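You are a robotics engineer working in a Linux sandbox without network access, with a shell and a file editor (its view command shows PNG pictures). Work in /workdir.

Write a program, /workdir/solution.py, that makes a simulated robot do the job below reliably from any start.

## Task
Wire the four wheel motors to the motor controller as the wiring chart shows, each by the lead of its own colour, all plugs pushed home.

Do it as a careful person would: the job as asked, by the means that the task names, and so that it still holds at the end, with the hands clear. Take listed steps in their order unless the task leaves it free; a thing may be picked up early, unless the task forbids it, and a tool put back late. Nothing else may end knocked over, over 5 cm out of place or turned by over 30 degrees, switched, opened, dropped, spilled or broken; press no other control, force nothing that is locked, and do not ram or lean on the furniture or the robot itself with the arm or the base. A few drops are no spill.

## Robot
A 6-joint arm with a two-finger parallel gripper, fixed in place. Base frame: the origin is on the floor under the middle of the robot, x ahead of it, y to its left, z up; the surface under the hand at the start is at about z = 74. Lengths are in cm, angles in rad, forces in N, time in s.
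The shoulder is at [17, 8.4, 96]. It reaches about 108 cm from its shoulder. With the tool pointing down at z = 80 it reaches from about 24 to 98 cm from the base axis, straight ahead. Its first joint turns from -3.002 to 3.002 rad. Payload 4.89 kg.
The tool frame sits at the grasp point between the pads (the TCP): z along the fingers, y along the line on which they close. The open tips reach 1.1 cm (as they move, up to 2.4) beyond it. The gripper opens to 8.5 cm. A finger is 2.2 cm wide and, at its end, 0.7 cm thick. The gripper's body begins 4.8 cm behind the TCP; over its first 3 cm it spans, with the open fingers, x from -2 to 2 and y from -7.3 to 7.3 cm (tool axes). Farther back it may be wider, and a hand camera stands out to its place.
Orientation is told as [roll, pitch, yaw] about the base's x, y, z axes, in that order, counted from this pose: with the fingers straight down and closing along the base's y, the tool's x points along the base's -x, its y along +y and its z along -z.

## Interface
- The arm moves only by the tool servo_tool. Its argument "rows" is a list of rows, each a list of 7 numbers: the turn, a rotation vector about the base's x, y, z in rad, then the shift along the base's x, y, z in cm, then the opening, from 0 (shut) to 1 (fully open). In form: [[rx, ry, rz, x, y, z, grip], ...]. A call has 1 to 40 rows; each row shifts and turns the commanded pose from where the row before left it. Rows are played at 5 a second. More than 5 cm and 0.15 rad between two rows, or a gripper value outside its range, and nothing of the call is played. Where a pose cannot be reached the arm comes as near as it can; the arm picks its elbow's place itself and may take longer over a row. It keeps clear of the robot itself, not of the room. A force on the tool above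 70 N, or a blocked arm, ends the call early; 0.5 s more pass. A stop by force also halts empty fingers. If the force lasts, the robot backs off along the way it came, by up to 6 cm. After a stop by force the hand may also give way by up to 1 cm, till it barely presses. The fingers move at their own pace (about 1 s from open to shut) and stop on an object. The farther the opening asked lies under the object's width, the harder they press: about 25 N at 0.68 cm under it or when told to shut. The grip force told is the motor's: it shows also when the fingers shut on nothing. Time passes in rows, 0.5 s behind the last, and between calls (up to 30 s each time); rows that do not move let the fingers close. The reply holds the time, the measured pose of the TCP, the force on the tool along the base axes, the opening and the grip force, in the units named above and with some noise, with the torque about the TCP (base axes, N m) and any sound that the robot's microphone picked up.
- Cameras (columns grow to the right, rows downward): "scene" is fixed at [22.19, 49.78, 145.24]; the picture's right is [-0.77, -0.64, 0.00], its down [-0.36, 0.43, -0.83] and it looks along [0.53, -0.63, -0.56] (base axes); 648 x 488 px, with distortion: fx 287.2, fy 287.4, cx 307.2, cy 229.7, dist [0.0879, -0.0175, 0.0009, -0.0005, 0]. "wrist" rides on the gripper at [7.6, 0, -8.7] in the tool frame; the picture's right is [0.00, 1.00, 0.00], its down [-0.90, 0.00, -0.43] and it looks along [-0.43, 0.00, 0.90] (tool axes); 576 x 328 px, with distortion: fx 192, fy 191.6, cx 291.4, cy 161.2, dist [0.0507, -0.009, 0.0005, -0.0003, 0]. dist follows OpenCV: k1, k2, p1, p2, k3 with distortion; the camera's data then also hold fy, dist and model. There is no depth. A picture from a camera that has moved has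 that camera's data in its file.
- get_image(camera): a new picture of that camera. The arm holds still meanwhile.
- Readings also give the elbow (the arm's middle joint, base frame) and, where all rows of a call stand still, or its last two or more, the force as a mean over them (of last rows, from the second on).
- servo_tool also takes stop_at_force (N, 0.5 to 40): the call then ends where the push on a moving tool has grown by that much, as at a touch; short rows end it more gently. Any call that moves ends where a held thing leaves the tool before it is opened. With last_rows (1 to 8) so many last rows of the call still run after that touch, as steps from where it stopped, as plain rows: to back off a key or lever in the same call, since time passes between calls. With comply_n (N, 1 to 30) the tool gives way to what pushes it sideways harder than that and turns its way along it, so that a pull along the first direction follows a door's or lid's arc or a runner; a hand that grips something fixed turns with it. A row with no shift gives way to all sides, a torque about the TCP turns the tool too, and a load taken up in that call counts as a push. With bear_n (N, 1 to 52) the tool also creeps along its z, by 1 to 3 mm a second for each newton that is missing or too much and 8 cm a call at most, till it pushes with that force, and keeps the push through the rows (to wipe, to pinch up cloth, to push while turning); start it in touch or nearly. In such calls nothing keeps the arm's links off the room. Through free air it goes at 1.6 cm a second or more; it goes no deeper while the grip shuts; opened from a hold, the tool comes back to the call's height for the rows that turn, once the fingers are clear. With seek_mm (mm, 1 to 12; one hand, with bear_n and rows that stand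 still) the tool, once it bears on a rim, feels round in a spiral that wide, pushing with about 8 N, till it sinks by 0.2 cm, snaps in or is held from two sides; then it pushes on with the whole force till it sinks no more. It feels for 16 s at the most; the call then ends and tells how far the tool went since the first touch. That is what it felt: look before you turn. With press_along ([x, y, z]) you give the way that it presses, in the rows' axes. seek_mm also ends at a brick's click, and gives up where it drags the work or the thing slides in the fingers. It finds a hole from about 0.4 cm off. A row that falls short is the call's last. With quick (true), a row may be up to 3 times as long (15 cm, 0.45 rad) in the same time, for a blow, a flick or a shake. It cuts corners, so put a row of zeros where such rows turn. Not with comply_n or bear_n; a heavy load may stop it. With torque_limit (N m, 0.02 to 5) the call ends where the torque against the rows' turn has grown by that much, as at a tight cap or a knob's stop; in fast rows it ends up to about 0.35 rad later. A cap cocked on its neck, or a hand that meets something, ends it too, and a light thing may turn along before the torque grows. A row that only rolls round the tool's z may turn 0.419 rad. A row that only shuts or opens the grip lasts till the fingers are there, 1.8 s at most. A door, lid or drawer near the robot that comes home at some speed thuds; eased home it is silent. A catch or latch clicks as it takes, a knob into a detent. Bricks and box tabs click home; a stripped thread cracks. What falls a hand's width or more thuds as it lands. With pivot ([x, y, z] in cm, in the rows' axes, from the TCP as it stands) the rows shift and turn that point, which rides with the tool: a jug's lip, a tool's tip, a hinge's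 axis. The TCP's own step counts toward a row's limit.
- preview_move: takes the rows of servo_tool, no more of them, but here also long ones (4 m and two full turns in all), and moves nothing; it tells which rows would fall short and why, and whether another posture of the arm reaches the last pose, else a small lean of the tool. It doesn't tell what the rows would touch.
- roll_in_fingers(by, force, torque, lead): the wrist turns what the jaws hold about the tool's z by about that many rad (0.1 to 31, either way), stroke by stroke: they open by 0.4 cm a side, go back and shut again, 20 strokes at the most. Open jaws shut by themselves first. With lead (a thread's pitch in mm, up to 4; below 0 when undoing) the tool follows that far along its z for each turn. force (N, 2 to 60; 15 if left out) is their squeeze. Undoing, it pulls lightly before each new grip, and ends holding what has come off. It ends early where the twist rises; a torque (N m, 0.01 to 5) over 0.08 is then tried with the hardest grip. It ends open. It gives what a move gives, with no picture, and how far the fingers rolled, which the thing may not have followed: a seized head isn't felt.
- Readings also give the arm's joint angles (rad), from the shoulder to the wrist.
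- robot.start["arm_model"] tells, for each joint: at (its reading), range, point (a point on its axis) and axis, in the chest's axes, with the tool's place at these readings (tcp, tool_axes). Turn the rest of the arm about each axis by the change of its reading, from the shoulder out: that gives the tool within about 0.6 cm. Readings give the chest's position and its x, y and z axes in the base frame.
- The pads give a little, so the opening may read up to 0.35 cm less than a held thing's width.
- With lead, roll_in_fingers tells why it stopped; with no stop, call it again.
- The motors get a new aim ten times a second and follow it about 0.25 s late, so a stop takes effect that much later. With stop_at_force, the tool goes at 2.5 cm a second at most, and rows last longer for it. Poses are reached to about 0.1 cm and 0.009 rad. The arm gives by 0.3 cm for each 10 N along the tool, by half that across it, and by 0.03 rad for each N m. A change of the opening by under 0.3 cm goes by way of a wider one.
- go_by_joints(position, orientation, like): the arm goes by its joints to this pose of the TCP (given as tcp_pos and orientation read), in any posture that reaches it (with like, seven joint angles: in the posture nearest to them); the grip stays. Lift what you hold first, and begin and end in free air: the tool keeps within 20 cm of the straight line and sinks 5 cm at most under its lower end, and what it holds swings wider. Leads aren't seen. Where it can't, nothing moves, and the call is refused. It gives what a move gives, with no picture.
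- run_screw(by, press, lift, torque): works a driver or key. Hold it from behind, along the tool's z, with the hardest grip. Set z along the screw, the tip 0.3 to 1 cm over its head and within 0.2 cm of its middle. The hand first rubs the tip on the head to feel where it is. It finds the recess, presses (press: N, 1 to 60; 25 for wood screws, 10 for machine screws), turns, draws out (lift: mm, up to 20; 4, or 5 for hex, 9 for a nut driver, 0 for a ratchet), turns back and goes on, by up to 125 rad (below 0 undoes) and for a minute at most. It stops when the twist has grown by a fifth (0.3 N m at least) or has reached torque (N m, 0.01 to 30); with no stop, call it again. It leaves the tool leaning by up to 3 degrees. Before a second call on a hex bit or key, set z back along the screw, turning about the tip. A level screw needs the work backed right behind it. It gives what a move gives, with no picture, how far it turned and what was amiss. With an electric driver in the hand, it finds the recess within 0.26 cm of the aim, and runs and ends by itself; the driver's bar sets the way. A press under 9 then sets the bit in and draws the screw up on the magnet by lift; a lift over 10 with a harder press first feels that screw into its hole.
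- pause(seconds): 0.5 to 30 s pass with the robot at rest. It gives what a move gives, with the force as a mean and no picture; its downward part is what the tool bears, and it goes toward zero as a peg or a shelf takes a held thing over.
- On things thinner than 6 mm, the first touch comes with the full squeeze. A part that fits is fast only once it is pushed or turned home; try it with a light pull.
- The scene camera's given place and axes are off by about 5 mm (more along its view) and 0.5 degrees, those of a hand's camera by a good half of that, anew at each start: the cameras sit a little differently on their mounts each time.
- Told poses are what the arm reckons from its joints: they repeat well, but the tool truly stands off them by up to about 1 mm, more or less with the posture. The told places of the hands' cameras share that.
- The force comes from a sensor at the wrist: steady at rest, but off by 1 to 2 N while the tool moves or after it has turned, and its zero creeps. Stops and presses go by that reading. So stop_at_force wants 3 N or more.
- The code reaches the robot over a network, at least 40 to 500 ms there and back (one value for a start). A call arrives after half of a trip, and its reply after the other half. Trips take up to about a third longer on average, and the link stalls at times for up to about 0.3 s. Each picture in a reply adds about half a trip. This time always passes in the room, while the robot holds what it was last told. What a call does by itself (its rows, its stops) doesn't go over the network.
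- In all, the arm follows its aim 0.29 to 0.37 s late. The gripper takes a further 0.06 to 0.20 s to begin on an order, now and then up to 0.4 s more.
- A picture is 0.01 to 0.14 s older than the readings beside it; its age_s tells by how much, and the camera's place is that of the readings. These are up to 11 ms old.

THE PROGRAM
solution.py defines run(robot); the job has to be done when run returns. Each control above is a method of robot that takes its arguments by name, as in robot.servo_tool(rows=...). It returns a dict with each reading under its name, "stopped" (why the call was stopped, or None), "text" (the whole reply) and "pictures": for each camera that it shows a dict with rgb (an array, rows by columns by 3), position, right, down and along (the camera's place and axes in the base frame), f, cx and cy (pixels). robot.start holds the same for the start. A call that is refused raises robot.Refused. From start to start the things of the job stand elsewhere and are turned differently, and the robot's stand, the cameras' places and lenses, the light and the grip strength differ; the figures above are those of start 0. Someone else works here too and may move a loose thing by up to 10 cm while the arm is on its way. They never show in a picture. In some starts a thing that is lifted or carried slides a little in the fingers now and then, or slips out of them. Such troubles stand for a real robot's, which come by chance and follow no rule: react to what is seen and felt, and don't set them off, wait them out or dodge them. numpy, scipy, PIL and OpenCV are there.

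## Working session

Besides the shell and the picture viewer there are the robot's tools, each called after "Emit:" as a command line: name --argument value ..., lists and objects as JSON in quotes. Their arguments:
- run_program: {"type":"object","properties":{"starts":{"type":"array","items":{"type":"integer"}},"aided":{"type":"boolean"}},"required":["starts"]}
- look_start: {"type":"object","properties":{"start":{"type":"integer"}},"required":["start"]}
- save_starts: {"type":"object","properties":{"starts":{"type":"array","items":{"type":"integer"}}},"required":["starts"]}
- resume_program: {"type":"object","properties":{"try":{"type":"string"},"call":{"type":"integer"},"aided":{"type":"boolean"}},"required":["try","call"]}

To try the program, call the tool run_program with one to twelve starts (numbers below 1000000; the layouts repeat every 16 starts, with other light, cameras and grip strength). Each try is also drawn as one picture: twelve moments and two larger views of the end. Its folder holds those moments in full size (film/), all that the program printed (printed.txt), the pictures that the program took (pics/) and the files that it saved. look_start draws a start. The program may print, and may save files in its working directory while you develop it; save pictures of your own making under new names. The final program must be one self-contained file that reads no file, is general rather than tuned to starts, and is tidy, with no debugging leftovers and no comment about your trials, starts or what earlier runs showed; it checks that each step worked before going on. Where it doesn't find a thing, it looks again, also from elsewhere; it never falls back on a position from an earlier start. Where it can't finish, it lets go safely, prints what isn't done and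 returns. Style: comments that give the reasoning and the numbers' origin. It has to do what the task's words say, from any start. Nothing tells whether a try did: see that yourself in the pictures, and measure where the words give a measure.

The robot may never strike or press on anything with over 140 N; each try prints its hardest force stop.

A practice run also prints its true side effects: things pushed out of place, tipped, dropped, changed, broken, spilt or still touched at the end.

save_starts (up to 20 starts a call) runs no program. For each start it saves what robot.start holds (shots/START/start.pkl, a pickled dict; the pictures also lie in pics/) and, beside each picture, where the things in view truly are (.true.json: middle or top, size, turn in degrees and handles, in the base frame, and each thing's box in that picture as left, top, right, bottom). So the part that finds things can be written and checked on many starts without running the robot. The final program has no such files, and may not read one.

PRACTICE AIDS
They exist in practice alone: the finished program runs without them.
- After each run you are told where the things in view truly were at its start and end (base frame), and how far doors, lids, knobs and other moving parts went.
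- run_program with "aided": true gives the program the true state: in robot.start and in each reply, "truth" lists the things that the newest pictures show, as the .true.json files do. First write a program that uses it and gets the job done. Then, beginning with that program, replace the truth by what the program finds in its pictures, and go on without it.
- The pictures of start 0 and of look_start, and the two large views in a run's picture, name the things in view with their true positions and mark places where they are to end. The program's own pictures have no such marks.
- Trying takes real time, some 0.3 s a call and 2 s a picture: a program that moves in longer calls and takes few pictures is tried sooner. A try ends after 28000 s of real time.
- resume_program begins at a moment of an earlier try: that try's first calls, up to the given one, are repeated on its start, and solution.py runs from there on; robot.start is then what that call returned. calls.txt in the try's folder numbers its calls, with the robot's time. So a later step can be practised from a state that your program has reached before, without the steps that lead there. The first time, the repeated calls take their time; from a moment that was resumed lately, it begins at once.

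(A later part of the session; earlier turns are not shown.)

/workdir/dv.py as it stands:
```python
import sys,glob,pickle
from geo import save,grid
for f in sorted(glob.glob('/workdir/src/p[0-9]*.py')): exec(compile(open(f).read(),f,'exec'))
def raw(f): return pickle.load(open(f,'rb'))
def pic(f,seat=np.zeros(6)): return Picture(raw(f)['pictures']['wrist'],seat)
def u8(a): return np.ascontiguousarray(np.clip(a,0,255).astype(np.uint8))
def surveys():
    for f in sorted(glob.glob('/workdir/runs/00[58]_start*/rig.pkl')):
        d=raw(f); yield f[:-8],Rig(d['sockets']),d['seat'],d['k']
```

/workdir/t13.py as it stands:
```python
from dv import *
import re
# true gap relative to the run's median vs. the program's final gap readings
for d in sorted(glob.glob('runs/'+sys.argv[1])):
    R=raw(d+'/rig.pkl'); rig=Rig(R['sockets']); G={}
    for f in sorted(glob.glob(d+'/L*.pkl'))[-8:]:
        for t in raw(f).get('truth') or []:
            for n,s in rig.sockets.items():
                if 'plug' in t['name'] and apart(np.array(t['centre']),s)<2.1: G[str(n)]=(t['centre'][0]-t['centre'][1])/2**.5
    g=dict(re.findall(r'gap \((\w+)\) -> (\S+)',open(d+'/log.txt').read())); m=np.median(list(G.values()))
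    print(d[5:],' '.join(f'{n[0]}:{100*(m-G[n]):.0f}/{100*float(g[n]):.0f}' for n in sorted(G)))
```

View /workdir/runs/017_start4003/film.png

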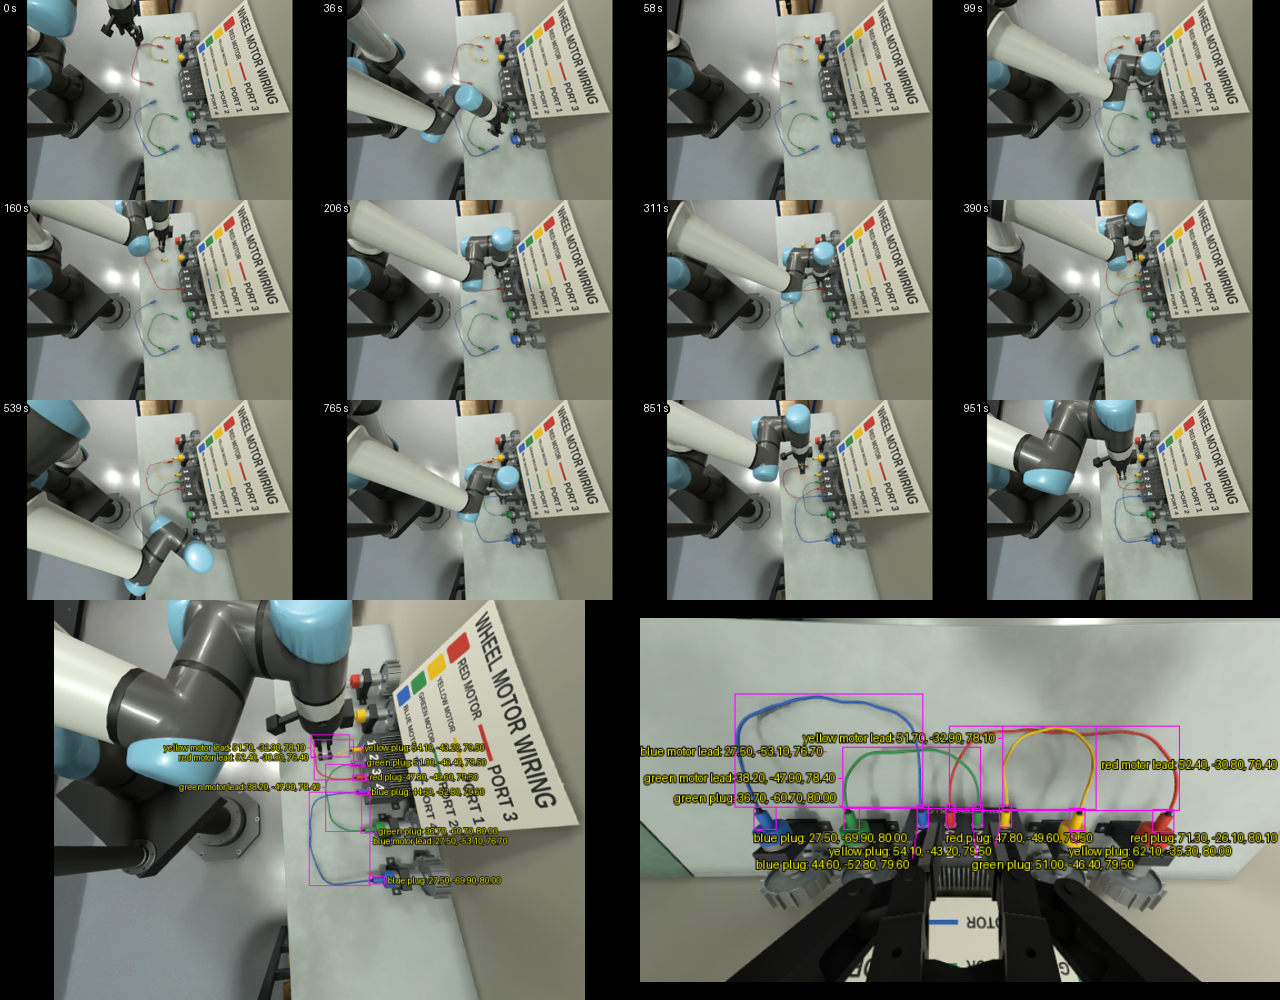

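```bash
cd /workdir; cat build.sh; cat src/dev_fault.py; cat src/p2_rig.py src/p3_chart.py
```

```text
cd /workdir; cat src/p[0-9]*.py > solution.py; [ "$1" = final ] || cat src/dev.py >> solution.py; python3 -m py_compile solution.py; date

_rng=[None]
_carry=Job.carry
def _carry2(s,name):
    if _rng[0] is None: _rng[0]=np.random.default_rng(int(abs(s.hand.seat[0])*1e6))
    r=_rng[0]; u=r.random()
    if u<0.45:
        ch=np.array([r.uniform(-.6,.6),0,r.uniform(-.35,.35),0,r.uniform(-.15,.15)])
        s.hold(s.in_hand().changed(ch)); _p('  FAULT slide',ch); _S['ev'].append(f"S@{_S['n']}")
    elif u<0.7:
        tow=s.hand.tow; n=[0]; k=2+2*int(s.way_out(s.in_hand()).any()); f=r.uniform(0.1,1)
        def tow2(place,axes=None):
            n[0]+=1
            if n[0]==k:
                h=s.hand; ax=(Rotation.from_rotvec(f*Rotation.from_matrix(axes@h.axes.T).as_rotvec()).as_matrix())@h.axes
                tow(h.place+f*(place-h.place),ax); h.grip(2.4); h.grip(0); _p('  FAULT drop'); _S['ev'].append(f"D@{_S['n']}")
            return tow(place,axes)
        s.hand.tow=tow2
        try: return _carry(s,name)
        finally: del s.hand.tow
    return _carry(s,name)
Job.carry=_carry2

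# ---------------------------------------------------------------- the rig

class Rig:
    """The row of sockets: motors under their colour, ports under 0 to 3 from the left."""

    def __init__(self, sockets):
        self.sockets = sockets
        self.plugged = {}       # socket -> the plug that sits in it
        points = np.array(list(sockets.values()))
        middle = points.mean(0)
        normal = np.linalg.svd((points - middle)[:, :2])[2][1]
        self.heading = heading_of(normal * np.sign(normal @ middle[:2]))
        self.inward, self.left = ahead(self.heading), leftward(self.heading)
        ports = [place for name, place in sockets.items() if name not in PAINTS]
        self.origin = at_height(np.mean(ports, 0) if ports else middle, 0)

    def local(self, points):
        """Depth behind the sockets' faces, way to the left and height over the bench."""
        return (points - self.origin) @ np.array([self.inward, self.left, UP]).T

    def point(self, depth, left, height):
        return self.origin + depth * self.inward + left * self.left + height * UP

    def from_right(self, names):
        """These sockets in their order along the row."""
        return sorted(names, key=lambda name: self.sockets[name] @ self.left)

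    def clearance(self, points):
        """The least distance of the points from the rig, the chart and the seated plugs."""
        # Boxes as (depth from, depth to, middle to the left, half width, top), by triangulation.
        boxes = [(0, 13, 0, 10, 9.1), (3, 13, 0, 8, 10.6),      # controller and its fins
                 (10, 30, 0, 22, 42), (17, 40, 0, 200, 200)]    # chart and wall
        for name, place in self.sockets.items():
            depth, left, height = self.local(place)
            if name in PAINTS:                                  # cap, bracket, foot and wheel
                boxes += [(depth, depth + 5, left, CAP_RADIUS, height + CAP_RADIUS),
                          (depth + 3.8, depth + 9, left, 2.7, 8.7),
                          (depth + 3.3, depth + 8, left, 5.1, 0.7),
                          (depth + 9, depth + 17, left, 5.9, 12)]
            if name in self.plugged:
                boxes.append((depth - 4, depth, left, BARREL_RADIUS, height + BARREL_RADIUS))
        near, far, left, half, top = np.array(boxes).T
        low, high = np.c_[near, left - half, 0 * top], np.c_[far, left + half, top]
        local = self.local(points)[:, None]
        return apart(local, np.clip(local, low, high)).min()


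def cap_candidates(picture, colour):
    """Places of round patches of this paint that have a cap's size if at a cap's height."""
    mask = (picture.tint[colour] > 0.55).astype(np.uint8)
    mask = cv2.morphologyEx(mask, cv2.MORPH_CLOSE, np.ones((5, 5), np.uint8))   # fills the socket
    found = []
    for pixel, radius in thick_spots(mask, 15, 3):
        ring = pixel + 2.3 * radius * compass(36)[:, :2]
        stands_alone = ndimage.map_coordinates(mask.T, ring.T, order=0).mean() < 0.2
        if stands_alone and picture.rays(pixel)[2] < -0.25:
            place = picture.hit(pixel, UP * (BENCH + CAP_HEIGHT))
            if 0.7 < radius * picture.pixel_size(place) / CAP_RADIUS < 1.35:
                found.append(place)
    return found


def find_caps(hand):
    """Rough places of the four motor caps, from pictures taken along an arc round the base."""
    aim = heading_of(hand.place)
    bearings = list(aim + 0.25 * np.arange(-5, 6))
    seen = {colour: [] for colour in PAINTS}
    caps = {colour: [] for colour in PAINTS}
    while bearings:
        bearing = min(bearings, key=lambda bearing: abs(bearing - aim))
        bearings.remove(bearing)
        # As near to the base and as high as the hand starts, it is in free air.
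        pose = at_height(50 * ahead(bearing), 31), tool_axes(bearing, 0.45)
        if not hand.can_reach(pose):
            continue
        picture = hand.look_from(*pose)
        for colour in PAINTS:
            # Only a patch that truly is at a cap's height stays put from one view to another.
            fresh = cap_candidates(picture, colour)
            caps[colour] += [(new + old) / 2 for new in fresh for old in seen[colour]
                             if apart(new, old) < 1.8]
            seen[colour] += fresh
        # The four true caps stand in a straight row.
        latest = [places[-6:] for places in caps.values()]
        rows = [np.array(row) for row in itertools.product(*latest)]
        crooked = [np.linalg.svd(row - row.mean(0))[1][1] for row in rows]
        if rows and min(crooked) < 2.5:
            return dict(zip(PAINTS, rows[int(np.argmin(crooked))]))
        hints = [heading_of(np.median(places, 0)) for places in seen.values() if places]
        aim = np.mean(hints) if hints else aim
    raise GiveUp("the four motors were not found")


def socket_match(picture, rig, name, near, half_width, half_height):
    """How well each point of the rig's face round `near` looks like an empty socket."""
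    pitch, half = 0.04, 1.24
    radius = np.linalg.norm(plane_grid(0, np.eye(3)[0], np.eye(3)[1], half, half, pitch), axis=2)
    if name in PAINTS:      # a hole with a metal rim, 0.8 cm across, in the paint
        layer, pattern = picture.chroma(name), radius > 0.4
    else:                   # a white ring, 0.65 to 2.05 cm across, on black
        layer, pattern = picture.white, (radius > 0.32) & (radius < 1.02)
    blur = 0.8 * apart(near, picture.place) / picture.focal[0] / pitch
    pattern = cv2.GaussianBlur(pattern.astype(np.float32), (0, 0), blur)
    grid = plane_grid(near, -rig.left, -UP, half_width + half, half_height + half, pitch)
    # A trace of ripple keeps blank areas from matching by rounding errors.
    face = picture.sample(layer, grid) + 2 * (np.indices(grid.shape[:2]).sum(0) % 2)
    match = cv2.matchTemplate(face.astype(np.float32), pattern, cv2.TM_CCOEFF_NORMED)
    rim = len(pattern) // 2
    return match, grid[rim:-rim, rim:-rim]


def find_socket(picture, rig, name, reach):
    """Where on the rig's face the empty socket shows, within `reach` of its place; or None."""
    match, grid = socket_match(picture, rig, name, rig.sockets[name], reach, reach)
    row, column = np.unravel_index(match.argmax(), match.shape)
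    if match.max() < 0.78 or not (1 < row < len(match) - 2 and 1 < column < len(match) - 2):
        return None
    weight = np.maximum(match - (match.max() - 0.03), 0)
    return np.tensordot(weight, grid, 2) / weight.sum()


def find_ports(picture, rig):
    """Four evenly spaced rings on the rig's face, from left to right; or None."""
    match, grid = socket_match(picture, rig, 0, rig.point(0, 0, PORT_HEIGHT), 20, 2.5)
    peaks = np.argwhere((match == ndimage.maximum_filter(match, 41)) & (match > 0.65))
    peaks = sorted(map(tuple, peaks), key=lambda peak: -match[peak])[:7]
    for four in itertools.combinations(peaks, 4):
        rings = np.array([grid[peak] for peak in sorted(four, key=lambda peak: peak[1])])
        if np.abs(np.diff(rings, axis=0) + PORT_PITCH * rig.left).max() < 0.6:
            return dict(enumerate(rings))
    return None


def adjust(hand, rig, sightings):
    """Fit the sockets' places and the camera's seat to all sightings (bundle adjustment)."""
    names = list(rig.sockets)
    before = np.array([rig.sockets[name] for name in names])
    heights = BENCH + np.array([CAP_HEIGHT if name in PAINTS else PORT_HEIGHT for name in names])

    def misfit(guess):
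        seat, places = guess[:6], guess[6:].reshape(-1, 3)
        # The seat is said to be off by some 0.3 cm and 0.3 degrees; a sighting is good to 0.3 px.
        terms = [seat[:3] / 0.3, seat[3:] / 0.006, (places - before).ravel() / 3,
                 (places[:, 2] - heights) / 0.3]
        for picture, pixels in sightings:
            picture.reseat(seat)
            shown = picture.project(places[[names.index(name) for name in pixels]])
            terms.append((shown - np.array(list(pixels.values()))).ravel() / 0.3)
        return np.concatenate(terms)

    best = least_squares(misfit, np.r_[hand.seat, before.ravel()], loss="soft_l1", f_scale=2,
                         x_scale="jac", max_nfev=40).x
    hand.seat = best[:6]
    for picture, _ in sightings:
        picture.reseat(hand.seat)
    return Rig(dict(zip(names, best[6:].reshape(-1, 3))))


def survey(hand):
    """Measure all sockets and the camera's seat; gives the rig."""
    rig = Rig(find_caps(hand))
    # The middle of a cap's patch lies about 1 cm behind its face.
    rig = Rig({colour: place - rig.inward for colour, place in rig.sockets.items()})
    for turn, distance in ((0, 24), (0.3, 22), (-0.3, 22), (0, 32)):
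        front = hand.look_at(rig.point(0, 0, PORT_HEIGHT), rig.heading + turn, 0.6, distance, 0.7)
        ports = find_ports(front, rig)
        if ports:
            break
    else:
        raise GiveUp("the controller's ports were not found")
    rig = Rig({**rig.sockets, **ports})
    sightings = []

    def sight(picture):
        places = {name: find_socket(picture, rig, name, 1.8) for name, place in rig.sockets.items()
                  if apart(place, picture.place) < 32}
        pixels = {name: picture.project(place) for name, place in places.items()
                  if place is not None}
        if pixels:
            sightings.append((picture, pixels))

    def scarce():
        return [name for name in rig.sockets if sum(name in pixels for _, pixels in sightings) < 3]

    # A shift of the camera on its mount shows only between views that are turned well apart,
    # so the pairs of motors and the controller are each seen from both sides, steep and flat.
    sight(front)
    motors = sorted((rig.sockets[colour] for colour in PAINTS), key=lambda place: place @ rig.left)
    right, left = np.mean(motors[:2], 0), np.mean(motors[2:], 0)
    middle = rig.point(0, 0, PORT_HEIGHT)
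    views = [(left, -0.5, 0.6, 0.7), (left, 0, 0.95, 0.2), (left, 0.5, 0.6, 0.7),
             (middle, -0.7, 0.75, 0.5), (middle, 0, 0.95, 0.15), (middle, 0.7, 0.75, 0.5),
             (right, -0.5, 0.6, 0.7), (right, 0, 0.95, 0.2), (right, 0.5, 0.6, 0.7)]
    for target, turn, dip, lean in views:
        sight(hand.look_at(target, rig.heading + turn, dip, 21, lean))
    rig = adjust(hand, rig, sightings)
    for turn in (0, 0.35, -0.35):
        for name in scarce():
            sight(hand.look_at(rig.sockets[name], rig.heading + turn, 0.6, 19, 0.65))
            rig = adjust(hand, rig, sightings)
    if scarce():
        raise GiveUp(f"these sockets could not be measured: {scarce()}")
    return rig


# ---------------------------------------------------------------- the chart

def glyph(ink):
    """A digit's shape, freed of its place, size and slant by its moments, as a unit vector."""
    ink = np.clip(ink - 0.3 * ink.max(), 0, 0.45 * ink.max()) + 1e-9
    pixels = np.indices(ink.shape).reshape(2, -1)
    middle = np.average(pixels, 1, ink.ravel())
    stretch = np.linalg.cholesky(np.cov(pixels, aweights=ink.ravel()) + np.eye(2))
    square = middle[:, None, None] + np.tensordot(stretch, np.mgrid[-2.3:2.3:24j, -2.3:2.3:24j], 1)
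    shape = ndimage.gaussian_filter(ndimage.map_coordinates(ink, square, order=1), 1.0)
    return unit(shape.ravel() - shape.mean())


def port_labels(picture, rig):
    """The white digits, printed 2.35 cm over the middles of the four rings."""
    label = plane_grid(2.35 * UP, -rig.left, -UP, 1.3, 1.25, 0.04)
    patches = [picture.sample(picture.white, rig.sockets[port] + label) for port in range(4)]
    return np.array([glyph(patch - np.percentile(patch, 30)) for patch in patches])


def chart_digit(picture, rig, colour):
    """The last sign of the chart's line '--- PORT n' whose stroke has this colour; or None."""
    # The chart stands upright about 12 cm behind the controller's face.
    grid = plane_grid(rig.point(12, 0, 24), -rig.left, -UP, 34, 16, 0.07)
    sheet = picture.sample(picture.value, grid)
    strokes, _ = ndimage.label(picture.sample(picture.tint[colour], grid) > 0.45)
    for rows, columns in ndimage.find_objects(strokes):
        length = columns.stop - columns.start
        # The words are a quarter as high as the stroke is long and end within twice its length.
        middle, half = (rows.start + rows.stop) // 2, length // 4
        if length < max(50, 5 * (rows.stop - rows.start)) or middle < half:
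            continue
        line = sheet[middle - half:middle + half + 1, columns.stop:columns.stop + 2 * length]
        paper = np.minimum(line[0], line[-1])
        ink = np.maximum(paper - line, 0)
        inked = ink.max(0) > max(15, 0.45 * ink.max(initial=0))
        words = ndimage.find_objects(ndimage.label(inked)[0])
        if len(words) > 1:
            last = words[-1][0]
            return glyph(ink[:, max(last.start - 3, 0):last.stop + 3])
    return None


def read_chart(hand, rig):
    """The port of each colour: the one whose label looks like the digit in that colour's line."""
    likeness = {colour: [] for colour in PAINTS}
    for turn, left, distance in ((0, -14, 29), (0.15, -9, 33), (-0.15, -18, 28), (0, 0, 34)):
        picture = hand.look_at(rig.point(0, 0, PORT_HEIGHT), rig.heading + turn, 0.65, 22, 0.7)
        labels = port_labels(picture, rig)
        picture = hand.look_at(rig.point(12, left, 22), rig.heading, 0.35, distance, 1.05)
        for colour in PAINTS:
            digit = chart_digit(picture, rig, colour)
            if digit is not None:
                likeness[colour].append(labels @ digit)
        if all(likeness.values()):
            table = np.array([np.max(rows, 0) for rows in likeness.values()])
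            ports = table.argmax(1)
            if len(set(ports)) == 4 and table.max(1).min() > 0.75:
                return dict(zip(PAINTS, map(int, ports)))
    raise GiveUp("the wiring chart could not be read")
```

```bash
cd /workdir; sh build.sh; awk 'length>100' src/p[0-9]*.py | head; free -g | head -2; nproc
```

```text
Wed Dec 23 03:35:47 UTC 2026
               total        used        free      shared  buff/cache   available
Mem:               3           0           3           0           0           3
2
```

Emit:
run_program --starts '[115,116,104,105,106,107,108,109,110]' --aided true

```text
start 115: the program ran to its end; ended at 1032 s after 497 calls; force stops 0; side effects: none; picture: runs/018_start115/film.png
truly, at the start (base frame, cm): red motor lead middle [47.9, -15.4, 73.7]; red plug middle [65.9, -19.6, 74.7], turned -154.0 degrees; red plug middle [39.9, -32.0, 74.7], turned -154.0 degrees; yellow motor lead middle [62.7, -16.6, 74.3]; yellow plug middle [75.2, -18.1, 74.7], turned -146.0 degrees; yellow plug middle [59.5, -28.8, 74.7], turned -146.0 degrees; green motor lead middle [21.1, -52.4, 74.3]; green plug middle [14.2, -63.0, 74.7], turned -164.0 degrees; green plug middle [32.5, -57.9, 74.7], turned -164.0 degrees; blue motor lead middle [15.1, -50.1, 74.0]; blue plug middle [19.8, -68.1, 74.7], turned -114.0 degrees; blue plug middle [31.7, -41.7, 74.7], turned -114.0 degrees
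truly, at the end (base frame, cm): red motor lead middle [52.0, -31.1, 76.7]; red plug middle [71.3, -26.1, 80.0], turned -135.0 degrees; red plug middle [47.8, -49.6, 79.5], turned -135.0 degrees; yellow motor lead middle [52.2, -32.8, 77.2]; yellow plug middle [62.1, -35.3, 80.1], turned -135.0 degrees; yellow plug middle [54.2, -43.2, 79.5], turned -135.0 degrees; green motor lead middle [38.3, -47.9, 78.3]; green plug middle [36.7, -60.7, 80.0], turned -136.0 degrees; green plug middle [51.0, -46.4, 79.5], turned -135.0 degrees; blue motor lead middle [27.8, -52.8, 76.6]; blue plug middle [27.5, -69.9, 80.1], turned -136.0 degrees; blue plug middle [44.6, -52.7, 79.5], turned -136.0 degrees
All eight plugs are home.
cpu 29 mem 204 pics 116 draw_clear+@62 draw_clear+@78

start 116: the program ran to its end; ended at 915 s after 466 calls; force stops 0; side effects: none; picture: runs/018_start116/film.png
truly, at the start (base frame, cm): red motor lead middle [58.8, -24.7, 74.3]; red plug middle [77.4, -24.2, 74.7], turned -140.0 degrees; red plug middle [55.3, -43.0, 74.7], turned -140.0 degrees; yellow motor lead middle [63.4, -28.5, 74.3]; yellow plug middle [75.7, -31.2, 74.7], turned -151.0 degrees; yellow plug middle [59.1, -40.4, 74.7], turned -151.0 degrees; green motor lead middle [25.1, -61.0, 74.3]; green plug middle [29.5, -72.8, 74.7], turned -111.0 degrees; green plug middle [36.2, -55.0, 74.7], turned -111.0 degrees; blue motor lead middle [21.2, -55.2, 74.3]; blue plug middle [21.6, -73.8, 74.7], turned -128.0 degrees; blue plug middle [39.3, -50.9, 74.7], turned -128.0 degrees
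truly, at the end (base frame, cm): red motor lead middle [52.5, -37.7, 76.3]; red plug middle [71.3, -33.1, 80.0], turned -135.0 degrees; red plug middle [47.8, -56.6, 79.5], turned -136.0 degrees; yellow motor lead middle [51.8, -39.9, 78.2]; yellow plug middle [62.1, -42.3, 80.1], turned -135.0 degrees; yellow plug middle [54.2, -50.3, 79.5], turned -135.0 degrees; green motor lead middle [38.2, -54.9, 78.7]; green plug middle [36.7, -67.8, 80.0], turned -135.0 degrees; green plug middle [51.0, -53.5, 79.5], turned -135.0 degrees; blue motor lead middle [27.8, -59.9, 76.5]; blue plug middle [27.5, -77.0, 80.1], turned -135.0 degrees; blue plug middle [44.6, -59.8, 79.5], turned -135.0 degrees
All eight plugs are home.
cpu 27 mem 205 pics 109 draw_clear+@21

start 104: the program ran to its end; ended at 968 s after 528 calls; force stops 0; side effects: none; picture: runs/018_start104/film.png
truly, at the start (base frame, cm): red motor lead middle [58.3, -16.9, 72.9]; red plug middle [74.8, -8.7, 74.7], turned -116.0 degrees; red plug middle [62.5, -34.7, 74.8], turned -116.0 degrees; yellow motor lead middle [60.6, -30.2, 74.3]; yellow plug middle [70.5, -22.4, 74.7], turned -101.0 degrees; yellow plug middle [67.0, -41.1, 74.7], turned -101.0 degrees; green motor lead middle [29.5, -74.5, 74.3]; green plug middle [34.3, -86.2, 74.7], turned -109.0 degrees; green plug middle [40.4, -68.2, 74.7], turned -109.0 degrees; blue motor lead middle [36.2, -60.3, 74.3]; blue plug middle [30.4, -77.9, 74.8], turned -148.0 degrees; blue plug middle [54.7, -62.3, 74.7], turned -147.0 degrees
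truly, at the end (base frame, cm): red motor lead middle [62.9, -34.4, 76.3]; red plug middle [81.9, -29.6, 80.0], turned -135.0 degrees; red plug middle [58.4, -53.1, 79.5], turned -135.0 degrees; yellow motor lead middle [62.3, -36.5, 78.0]; yellow plug middle [72.7, -38.8, 80.1], turned -134.0 degrees; yellow plug middle [64.8, -46.8, 79.5], turned -135.0 degrees; green motor lead middle [48.7, -51.4, 78.7]; green plug middle [47.3, -64.3, 80.0], turned -135.0 degrees; green plug middle [61.6, -49.9, 79.5], turned -135.0 degrees; blue motor lead middle [38.2, -56.7, 76.2]; blue plug middle [38.1, -73.5, 79.9], turned -134.0 degrees; blue plug middle [55.2, -56.3, 79.5], turned -135.0 degrees
All eight plugs are home.
cpu 28 mem 205 pics 124 draw_clear+@21 draw_clear+@77 review@116

start 105: the program ran to its end; ended at 949 s after 499 calls; force stops 0; side effects: none; picture: runs/018_start105/film.png
truly, at the start (base frame, cm): red motor lead middle [61.4, -19.7, 74.2]; red plug middle [79.8, -16.8, 74.7], turned -132.0 degrees; red plug middle [60.4, -38.3, 74.7], turned -132.0 degrees; yellow motor lead middle [84.1, -18.4, 74.3]; yellow plug middle [97.5, -21.2, 74.7], turned -154.0 degrees; yellow plug middle [80.3, -29.5, 74.7], turned -154.0 degrees; green motor lead middle [36.5, -62.1, 74.5]; green plug middle [34.9, -74.9, 74.7], turned -140.0 degrees; green plug middle [48.9, -62.0, 74.7], turned -140.0 degrees; blue motor lead middle [37.0, -63.7, 74.3]; blue plug middle [36.0, -82.1, 74.7], turned -133.0 degrees; blue plug middle [55.6, -60.5, 74.7], turned -127.0 degrees
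truly, at the end (base frame, cm): red motor lead middle [66.3, -30.6, 76.5]; red plug middle [85.5, -26.1, 80.0], turned -135.0 degrees; red plug middle [62.0, -49.6, 79.5], turned -135.0 degrees; yellow motor lead middle [64.9, -34.3, 77.1]; yellow plug middle [76.3, -35.3, 80.0], turned -135.0 degrees; yellow plug middle [68.3, -43.2, 79.5], turned -135.0 degrees; green motor lead middle [52.3, -47.9, 78.7]; green plug middle [50.8, -60.7, 80.1], turned -136.0 degrees; green plug middle [65.1, -46.4, 79.5], turned -135.0 degrees; blue motor lead middle [41.8, -52.9, 76.5]; blue plug middle [41.6, -69.9, 80.1], turned -135.0 degrees; blue plug middle [58.8, -52.8, 79.5], turned -135.0 degrees
All eight plugs are home.
cpu 31 mem 205 pics 114 draw_clear+@20 draw_clear+@96

start 106: the program ran to its end; ended at 1042 s after 540 calls; force stops 0; side effects: none; picture: runs/018_start106/film.png
truly, at the start (base frame, cm): red motor lead middle [65.5, -32.1, 74.3]; red plug middle [84.1, -32.9, 74.7], turned -141.0 degrees; red plug middle [60.8, -50.2, 74.7], turned -143.0 degrees; yellow motor lead middle [57.0, -33.3, 74.4]; yellow plug middle [67.1, -40.8, 74.7], turned -175.0 degrees; yellow plug middle [48.3, -42.6, 74.7], turned -176.0 degrees; green motor lead middle [22.7, -50.1, 74.3]; green plug middle [19.9, -62.4, 74.7], turned -144.0 degrees; green plug middle [35.3, -51.3, 74.7], turned -144.0 degrees; blue motor lead middle [21.9, -66.8, 74.3]; blue plug middle [22.7, -85.1, 74.7], turned -130.0 degrees; blue plug middle [41.4, -62.9, 74.7], turned -130.0 degrees
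truly, at the end (base frame, cm): red motor lead middle [52.5, -37.6, 76.8]; red plug middle [71.3, -33.2, 80.0], turned -135.0 degrees; red plug middle [47.8, -56.7, 79.5], turned -135.0 degrees; yellow motor lead middle [52.0, -40.0, 77.3]; yellow plug middle [62.1, -42.3, 80.0], turned -135.0 degrees; yellow plug middle [54.2, -50.3, 79.5], turned -135.0 degrees; green motor lead middle [38.2, -55.0, 78.3]; green plug middle [36.7, -67.8, 80.1], turned -135.0 degrees; green plug middle [51.0, -53.5, 79.5], turned -135.0 degrees; blue motor lead middle [26.4, -60.2, 76.6]; blue plug middle [27.5, -77.0, 80.1], turned -135.0 degrees; blue plug middle [44.6, -59.8, 79.5], turned -135.0 degrees
All eight plugs are home.
cpu 41 mem 235 pics 126 draw_clear+@26 draw_clear+@32 draw_clear+@78

start 107: the program ran to its end; ended at 882 s after 432 calls; force stops 0; side effects: none; picture: runs/018_start107/film.png
truly, at the start (base frame, cm): red motor lead middle [41.4, -12.5, 74.3]; red plug middle [59.7, -15.9, 74.7], turned -150.0 degrees; red plug middle [34.3, -29.7, 74.7], turned -151.0 degrees; yellow motor lead middle [52.6, -11.2, 74.3]; yellow plug middle [64.9, -8.1, 74.7], turned -124.0 degrees; yellow plug middle [54.1, -23.8, 74.7], turned -125.0 degrees; green motor lead middle [8.9, -61.6, 74.3]; green plug middle [14.2, -73.1, 74.7], turned -107.0 degrees; green plug middle [19.7, -54.9, 74.7], turned -107.0 degrees; blue motor lead middle [7.7, -48.9, 74.3]; blue plug middle [9.1, -67.5, 74.8], turned -124.0 degrees; blue plug middle [25.6, -43.6, 74.7], turned -125.0 degrees
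truly, at the end (base frame, cm): red motor lead middle [45.7, -23.5, 76.4]; red plug middle [64.2, -19.0, 80.0], turned -134.0 degrees; red plug middle [40.8, -42.5, 79.5], turned -135.0 degrees; yellow motor lead middle [44.8, -26.2, 77.1]; yellow plug middle [55.1, -28.2, 80.0], turned -135.0 degrees; yellow plug middle [47.1, -36.1, 79.5], turned -135.0 degrees; green motor lead middle [31.1, -40.8, 78.6]; green plug middle [29.6, -53.6, 80.0], turned -135.0 degrees; green plug middle [43.9, -39.3, 79.5], turned -135.0 degrees; blue motor lead middle [20.6, -46.1, 76.3]; blue plug middle [20.4, -62.8, 80.0], turned -135.0 degrees; blue plug middle [37.6, -45.7, 79.5], turned -135.0 degrees
All eight plugs are home.
cpu 22 mem 205 pics 102

start 108: the program ran to its end; ended at 905 s after 464 calls; force stops 0; side effects: none; picture: runs/018_start108/film.png
truly, at the start (base frame, cm): red motor lead middle [48.3, -19.4, 74.3]; red plug middle [66.7, -17.1, 74.7], turned -134.0 degrees; red plug middle [46.5, -38.0, 74.7], turned -134.0 degrees; yellow motor lead middle [59.9, -11.9, 74.4]; yellow plug middle [71.9, -13.8, 74.7], turned -150.0 degrees; yellow plug middle [57.3, -24.1, 74.7], turned -144.0 degrees; green motor lead middle [16.0, -40.1, 74.3]; green plug middle [20.5, -51.2, 74.7], turned -108.0 degrees; green plug middle [27.3, -35.1, 74.7], turned -114.0 degrees; blue motor lead middle [16.7, -45.3, 74.2]; blue plug middle [8.0, -61.1, 74.7], turned -154.0 degrees; blue plug middle [34.7, -50.7, 74.7], turned -158.0 degrees
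truly, at the end (base frame, cm): red motor lead middle [48.9, -27.2, 76.4]; red plug middle [67.8, -22.5, 80.1], turned -135.0 degrees; red plug middle [44.3, -46.0, 79.5], turned -135.0 degrees; yellow motor lead middle [48.1, -29.3, 78.2]; yellow plug middle [58.6, -31.7, 80.1], turned -134.0 degrees; yellow plug middle [50.6, -39.7, 79.5], turned -134.0 degrees; green motor lead middle [34.6, -44.4, 78.6]; green plug middle [33.1, -57.2, 80.1], turned -135.0 degrees; green plug middle [47.4, -42.9, 79.5], turned -135.0 degrees; blue motor lead middle [24.2, -49.4, 76.5]; blue plug middle [23.9, -66.4, 80.1], turned -134.0 degrees; blue plug middle [41.1, -49.2, 79.5], turned -135.0 degrees
All eight plugs are home.
cpu 25 mem 205 pics 108 draw_clear+@80

start 109: the program ran to its end; ended at 862 s after 468 calls; force stops 0; side effects: none; picture: runs/018_start109/film.png
truly, at the start (base frame, cm): red motor lead middle [63.4, -6.2, 73.2]; red plug middle [81.7, -5.4, 74.7], turned -139.0 degrees; red plug middle [60.2, -24.2, 74.7], turned -139.0 degrees; yellow motor lead middle [80.2, -15.5, 74.3]; yellow plug middle [92.9, -14.9, 74.7], turned -136.0 degrees; yellow plug middle [79.2, -28.1, 74.7], turned -136.0 degrees; green motor lead middle [32.7, -55.2, 74.3]; green plug middle [30.2, -67.6, 74.7], turned -143.0 degrees; green plug middle [45.3, -56.1, 74.7], turned -143.0 degrees; blue motor lead middle [33.3, -41.6, 74.3]; blue plug middle [32.0, -60.2, 74.8], turned -134.0 degrees; blue plug middle [51.8, -38.9, 74.7], turned -133.0 degrees
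truly, at the end (base frame, cm): red motor lead middle [63.0, -27.3, 76.4]; red plug middle [81.9, -22.5, 80.0], turned -135.0 degrees; red plug middle [58.4, -46.1, 79.5], turned -135.0 degrees; yellow motor lead middle [62.4, -29.3, 78.2]; yellow plug middle [72.7, -31.7, 80.0], turned -135.0 degrees; yellow plug middle [64.8, -39.7, 79.5], turned -135.0 degrees; green motor lead middle [48.8, -44.3, 78.6]; green plug middle [47.3, -57.2, 80.0], turned -136.0 degrees; green plug middle [61.6, -42.9, 79.5], turned -135.0 degrees; blue motor lead middle [38.4, -49.4, 76.4]; blue plug middle [38.1, -66.4, 80.0], turned -135.0 degrees; blue plug middle [55.2, -49.2, 79.5], turned -136.0 degrees
All eight plugs are home.
cpu 24 mem 204 pics 110 draw_clear+@22

start 110: the program ran to its end; ended at 1182 s after 589 calls; force stops 0; side effects: none; picture: runs/018_start110/film.png
truly, at the start (base frame, cm): red motor lead middle [68.8, -8.7, 74.3]; red plug middle [87.3, -10.4, 74.7], turned -147.0 degrees; red plug middle [63.1, -26.4, 74.7], turned -147.0 degrees; yellow motor lead middle [52.0, -19.1, 74.3]; yellow plug middle [62.2, -11.6, 74.7], turned -102.0 degrees; yellow plug middle [58.2, -30.2, 74.7], turned -102.0 degrees; green motor lead middle [32.3, -43.7, 74.3]; green plug middle [36.4, -55.6, 74.7], turned -112.0 degrees; green plug middle [43.6, -38.0, 74.7], turned -112.0 degrees; blue motor lead middle [19.7, -45.1, 74.3]; blue plug middle [22.4, -63.5, 74.7], turned -120.0 degrees; blue plug middle [37.1, -38.5, 74.8], turned -121.0 degrees
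truly, at the end (base frame, cm): red motor lead middle [55.9, -20.2, 76.7]; red plug middle [74.9, -15.4, 80.1], turned -135.0 degrees; red plug middle [51.4, -39.0, 79.5], turned -135.0 degrees; yellow motor lead middle [55.7, -22.4, 76.9]; yellow plug middle [65.7, -24.6, 80.0], turned -136.0 degrees; yellow plug middle [57.7, -32.6, 79.5], turned -135.0 degrees; green motor lead middle [41.8, -37.3, 78.2]; green plug middle [40.2, -50.1, 80.0], turned -135.0 degrees; green plug middle [54.5, -35.8, 79.5], turned -135.0 degrees; blue motor lead middle [31.5, -42.1, 76.4]; blue plug middle [31.0, -59.3, 80.0], turned -135.0 degrees; blue plug middle [48.2, -42.1, 79.5], turned -137.0 degrees
All eight plugs are home.
cpu 39 mem 204 pics 137 draw_clear+@22 draw_clear+@38 draw_clear+@84 draw_clear+@100 review@129
```

```bash
cd /workdir; cat dl.sh lg.sh ch.sh; sh dl.sh 018_start104 106 124 | cut -c1-220 | head -40; echo; sh dl.sh 018_start110 119 137 | cut -c1-220 | head -40; python3 t13.py 'runs/018_*' 2>&1 | tail -30
```

```text
sh lg.sh $1 $2 $3 400 | grep "close_look\|cheapest\|False" | sed -e 's/^[0-9]* //; s/close_look (.*) -> //; s/#[0-9]* cheapest ([()]*) ->//; s/lean//; s/ 0.75\]/]/' | awk '/^#[0-9]* \(/{printf "\n"} {printf "%s", $0}'; echo
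# lg.sh run from to
awk -v a=$2 -v b=$3 '{if(match($0,/ #[0-9]+ /)){n=substr($0,RSTART+2,RLENGTH-3)+0}; if(n>=a&&n<=b)print}' runs/$1/log.txt | grep -v "check_hold.*True\|secure.*True\|wire.*True" | sed -e "s/{'bear_n'://; s/'seek_mm'://; s/row [0-9]*: //; s/'stop_at_force': /F/; s/force \[\]//; s/  */ /g" | cut -c1-${4:-170}
grep choices runs/$1/log.txt | sed -e 's/({.*}) ->//; s/  */ /g; s/ 0.75\]/]/g; s/\.[0-9]*//g; s/choices//; s/\/0//g' | cut -c1-${2:-170}
#116 review () -> False

#129 review () -> False
```

```bash
cd /workdir; sh lg.sh 018_start104 106 124 | head -40; echo; sh lg.sh 018_start110 119 137 | head -40; cat t13.py; python3 t13.py '018_*' 2>&1 | tail -30
```

```text
858 #106 gap (red) -> -0.02
870 #106 pinch (grip[-1.93 30.99] lean0.15 op2.6 c0.00 e0.0 1.10 1.80) -> True
887 st [-2.32 31.05 7.67] 20, 1} ['went: [0.04, 0.0, 0.02]'] op 1.49 [-4.82, 5.89, 0.5]
891 #106 press_home (red -0.02) -> 0.03
892 #107 gap (red) -> -0.04
897 #108 gap (blue) -> 0.01
908 #108 pinch (grip[ -1.95 -30.97] lean0.15 op2.6 c0.00 e0.0 1.10 1.80) -> True
926 st [ -2.41 -31. 7.63] 20, 1} ['went: [0.01, 0.0, -0.01]'] op 1.49 [-2.81, 8.42, 0.89]
930 #108 press_home (blue 0.01) -> 0.01
931 #109 gap (blue) -> -0.02
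934 #110 gap (green) -> -0.06
936 #111 gap (3) -> 0.05
938 #112 gap (2) -> 0.05
940 #113 gap (1) -> 0.05
941 #114 gap (0) -> 0.08
944 #115 gap (yellow) -> -0.02
946 #116 gap (red) -> -0.03
946 #116 review () -> False
950 #117 gap (blue) -> -0.00
953 #118 gap (green) -> -0.08
955 #119 gap (3) -> 0.08
957 #120 gap (2) -> 0.04
959 #121 gap (1) -> 0.04
961 #122 gap (0) -> 0.06
963 #123 gap (yellow) -> -0.01
965 #124 gap (red) -> -0.04
965 #124 review () -> True

1060 #119 gap (blue) -> -0.05
1073 #119 pinch (grip[ -1.86 -31.01] lean0.15 op2.6 c0.00 e0.0 1.10 1.80) -> True
1090 st [ -2.33 -31.02 7.61] 20, 1} ['went: [0.02, 0.0, 0.01]'] op 1.48 [-5.14, 5.96, 0.35]
1094 #119 press_home (blue -0.05) -> 0.01
1096 #120 gap (blue) -> -0.03
1099 #121 gap (blue) -> -0.04
1102 #122 gap (green) -> -0.07
1104 #123 gap (3) -> 0.08
1107 #124 gap (2) -> 0.03
1109 #125 gap (1) -> 0.06
1112 #126 gap (0) -> 0.04
1115 #127 gap (yellow) -> 0.04
1127 #127 pinch (grip[-1.97 18. ] lean0.15 op2.6 c0.00 e0.0 1.10 1.80) -> True
1145 st [-2.4 17.97 7.77] 20, 1} ['went: [0.0, -0.01, 0.0]'] op 1.48 [-6.14, 4.83, -0.07]
1149 #127 press_home (yellow 0.04) -> 0.01
1151 #128 gap (yellow) -> 0.04
1154 #129 gap (red) -> 0.00
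1154 #129 review () -> False
1159 #130 gap (blue) -> -0.05
1162 #131 gap (green) -> -0.04
1165 #132 gap (3) -> 0.05
1168 #133 gap (2) -> 0.03
1170 #134 gap (1) -> 0.05
1173 #135 gap (0) -> 0.04
1175 #136 gap (yellow) -> 0.06
1178 #137 gap (red) -> -0.02
1178 #137 review () -> True
from dv import *
import re
# true gap relative to the run's median vs. the program's final gap readings
for d in sorted(glob.glob('runs/'+sys.argv[1])):
    R=raw(d+'/rig.pkl'); rig=Rig(R['sockets']); G={}
    for f in sorted(glob.glob(d+'/L*.pkl'))[-8:]:
        for t in raw(f).get('truth') or []:
            for n,s in rig.sockets.items():
                if 'plug' in t['name'] and apart(np.array(t['centre']),s)<2.1: G[str(n)]=(t['centre'][0]-t['centre'][1])/2**.5
    g=dict(re.findall(r'gap \((\w+)\) -> (\S+)',open(d+'/log.txt').read())); m=np.median(list(G.values()))
    print(d[5:],' '.join(f'{n[0]}:{100*(m-G[n]):.0f}/{100*float(g[n]):.0f}' for n in sorted(G)))
018_start104 0:-7/6 1:0/4 2:0/4 3:0/8 b:-7/-0 g:-7/-8 r:0/-4 y:0/-1
018_start105 0:4/-4 1:4/6 2:-4/-1 3:-4/0 b:4/-6 g:4/-10 r:-4/-0 y:-4/-2
018_start106 0:0/5 1:0/8 2:0/-0 3:7/3 b:0/-8 g:0/-9 r:0/-1 y:7/4
018_start107 0:0/1 1:0/2 2:-7/2 3:-7/4 b:0/-7 g:0/-10 r:0/-3 y:-7/3
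018_start108 0:-0/0 1:0/6 2:0/4 3:-0/4 b:-0/-7 g:-0/-7 r:0/2 y:0/3
018_start109 0:0/1 1:0/5 2:0/5 3:7/6 b:0/-5 g:0/-6 r:7/2 y:7/2
018_start110 0:0/4 1:0/5 2:-7/3 3:0/5 b:0/-5 g:0/-4 r:0/-2 y:0/6
018_start115 0:0/5 1:0/6 2:0/6 3:7/2 b:0/-8 g:0/-4 r:0/2 y:0/-0
018_start116 0:-4/-1 1:-4/4 2:4/5 3:4/1 b:-4/-8 g:-4/-8 r:4/1 y:4/3
```

```bash
cd /workdir; grep -n "blue" runs/018_start104/log.txt | grep "gap\|press_home\|secure\|insert" | cut -c1-150; echo; sh dl.sh 018_start110 15 118 | cut -c1-260; sh ch.sh 018_start110 200
```

```text
102:530 #69 insert (blue) -> True
103:535 #70 gap (blue) -> -0.05
106:567 #70 press_home (blue -0.05) -> 0.01
107:568 #71 gap (blue) -> -0.09
108:568 #71 secure (blue -inf) -> True
177:897 #108 gap (blue) -> 0.01
180:930 #108 press_home (blue 0.01) -> 0.01
181:931 #109 gap (blue) -> -0.02
182:931 #109 secure (blue -0.02) -> True
198:950 #117 gap (blue) -> -0.00
199:950 #117 secure (blue 0.05) -> True


#22 (y[-2.82 8.82]@33/0) None grip[-6.46 6.36] 0.03 op1.7 c0.31 e0.0
#28 (y[-6.18 5.05]@29/0) grip[-6.44 4.9 ] 0.15 op3.2 c0.02 e0.0
#38 (g[ -0.24 -24.58]@24/0) None grip[ -4.26 -26.35] 0.03 op1.7 c0.27 e0.0
#44 (b[-11.93 -11.98]@14/0) grip[-12.22 -12.06] 0.15 op2.3 c0.19 e0.0
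#54 (g[-7.1 -7.77]@23/0) grip[-7.37 -7.89] 0.15 op2.3 c0.22 e2.0
#64 (g[ -8.68 -21.59]@-38/0) grip[ -8.91 -21.4 ] 0.15 op3.2 c0.01 e0.0
#74 (y[-13.02 24.88]@22/0) grip[-13.3 24.77] 0.15 op3.2 c0.09 e0.0
#84 (r[-2.04 14.97]@-12/0) None grip[-7.29 16.02] 0.03 op1.7 c0.33 e0.0
#90 (r[-5.42 11.63]@-11/0) grip[-5.72 11.69] 0.15 op2.3 c0.06 e0.0
#100 (r[ 0.47 37.06]@41/0) None grip[-5.26 32.38] 0.03 op1.7 c0.63 e0.0
#106 (r[-6.15 35.13]@36/0) grip[-6.39 34.95] 0.15 op3.2 c0.00 e0.0
#116 (b[ -4.7 -39.57]@-27/0) grip[ -4.97 -39.43] 0.15 op3.2 c0.00 e0.0
67 #20  ((-43 y[-2 8]@30 0) (18 g[ -0 -24]@24 green) (53 b[-11 -12]@14 3) (68 b[ -4 -40]@15 blue) (73 g[-7 -7]@23 1) (86 r[ 3 43]@-15 red) (93 y[-13 24]@33 yellow) (101 r[-2 14]@-12 2))
116 #26  ((16 y[-6 5]@31 0) (18 g[ -0 -24]@23 green) (52 b[-11 -11]@14 3) (68 b[ -4 -40]@15 blue) (78 y[-13 24]@39 yellow) (82 r[ 3 43]@-15 red) (89 g[-7 -7]@23 1) (113 r[-2 14]@-12 2))
223 #36  ((18 g[ -0 -24]@23 green) (53 b[-11 -12]@14 3) (62 y[-13 24]@23 yellow) (68 b[ -4 -40]@15 blue) (71 g[-7 -7]@22 1) (82 r[ 3 43]@-14 red) (100 r[-2 14]@-12 2))
270 #42  ((55 b[-11 -12]@13 3) (59 g[-7 -7]@27 1) (62 y[-12 24]@24 yellow) (80 b[ -4 -40]@14 blue) (83 r[ 3 43]@-14 red) (101 r[-2 14]@-11 2) (110 g[ -6 -26]@23 green))
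374 #52  ((19 g[-7 -7]@22 1) (48 g[ -6 -26]@23 green) (62 y[-12 24]@23 yellow) (82 r[ 3 43]@-12 red) (99 r[-2 14]@-12 2) (113 b[ -4 -39]@-11 blue))
486 #62  ((57 g[ -8 -21]@-38 green) (62 y[-12 24]@22 yellow) (64 b[ -4 -39]@-28 blue) (83 r[ 3 43]@-14 red) (96 r[-2 14]@-12 2))
595 #72  ((62 y[-12 24]@23 yellow) (63 b[ -4 -39]@-28 blue) (82 r[ 3 43]@-14 red) (96 r[-2 14]@-13 2))
699 #82  ((-45 r[-2 14]@-13 2) (63 b[ -4 -39]@-27 blue) (64 r[ 3 43]@-15 red))
747 #88  ((15 r[-5 11]@-11 2) (63 b[ -4 -39]@-27 blue) (64 r[ 3 43]@-6 red))
856 #98  ((2 r[ 0 37]@41 red) (63 b[ -4 -39]@-27 blue))
903 #104  ((61 r[-6 35]@36 red) (63 b[ -4 -39]@-28 blue))
1011 #114  ((63 b[ -4 -39]@-27 blue))
```

```bash
cd /workdir; cp -r src src_bak18; sh build.sh; cat src/dev_fault.py >> solution.py; python3 -m py_compile solution.py
```

```text
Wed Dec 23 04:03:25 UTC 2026
```

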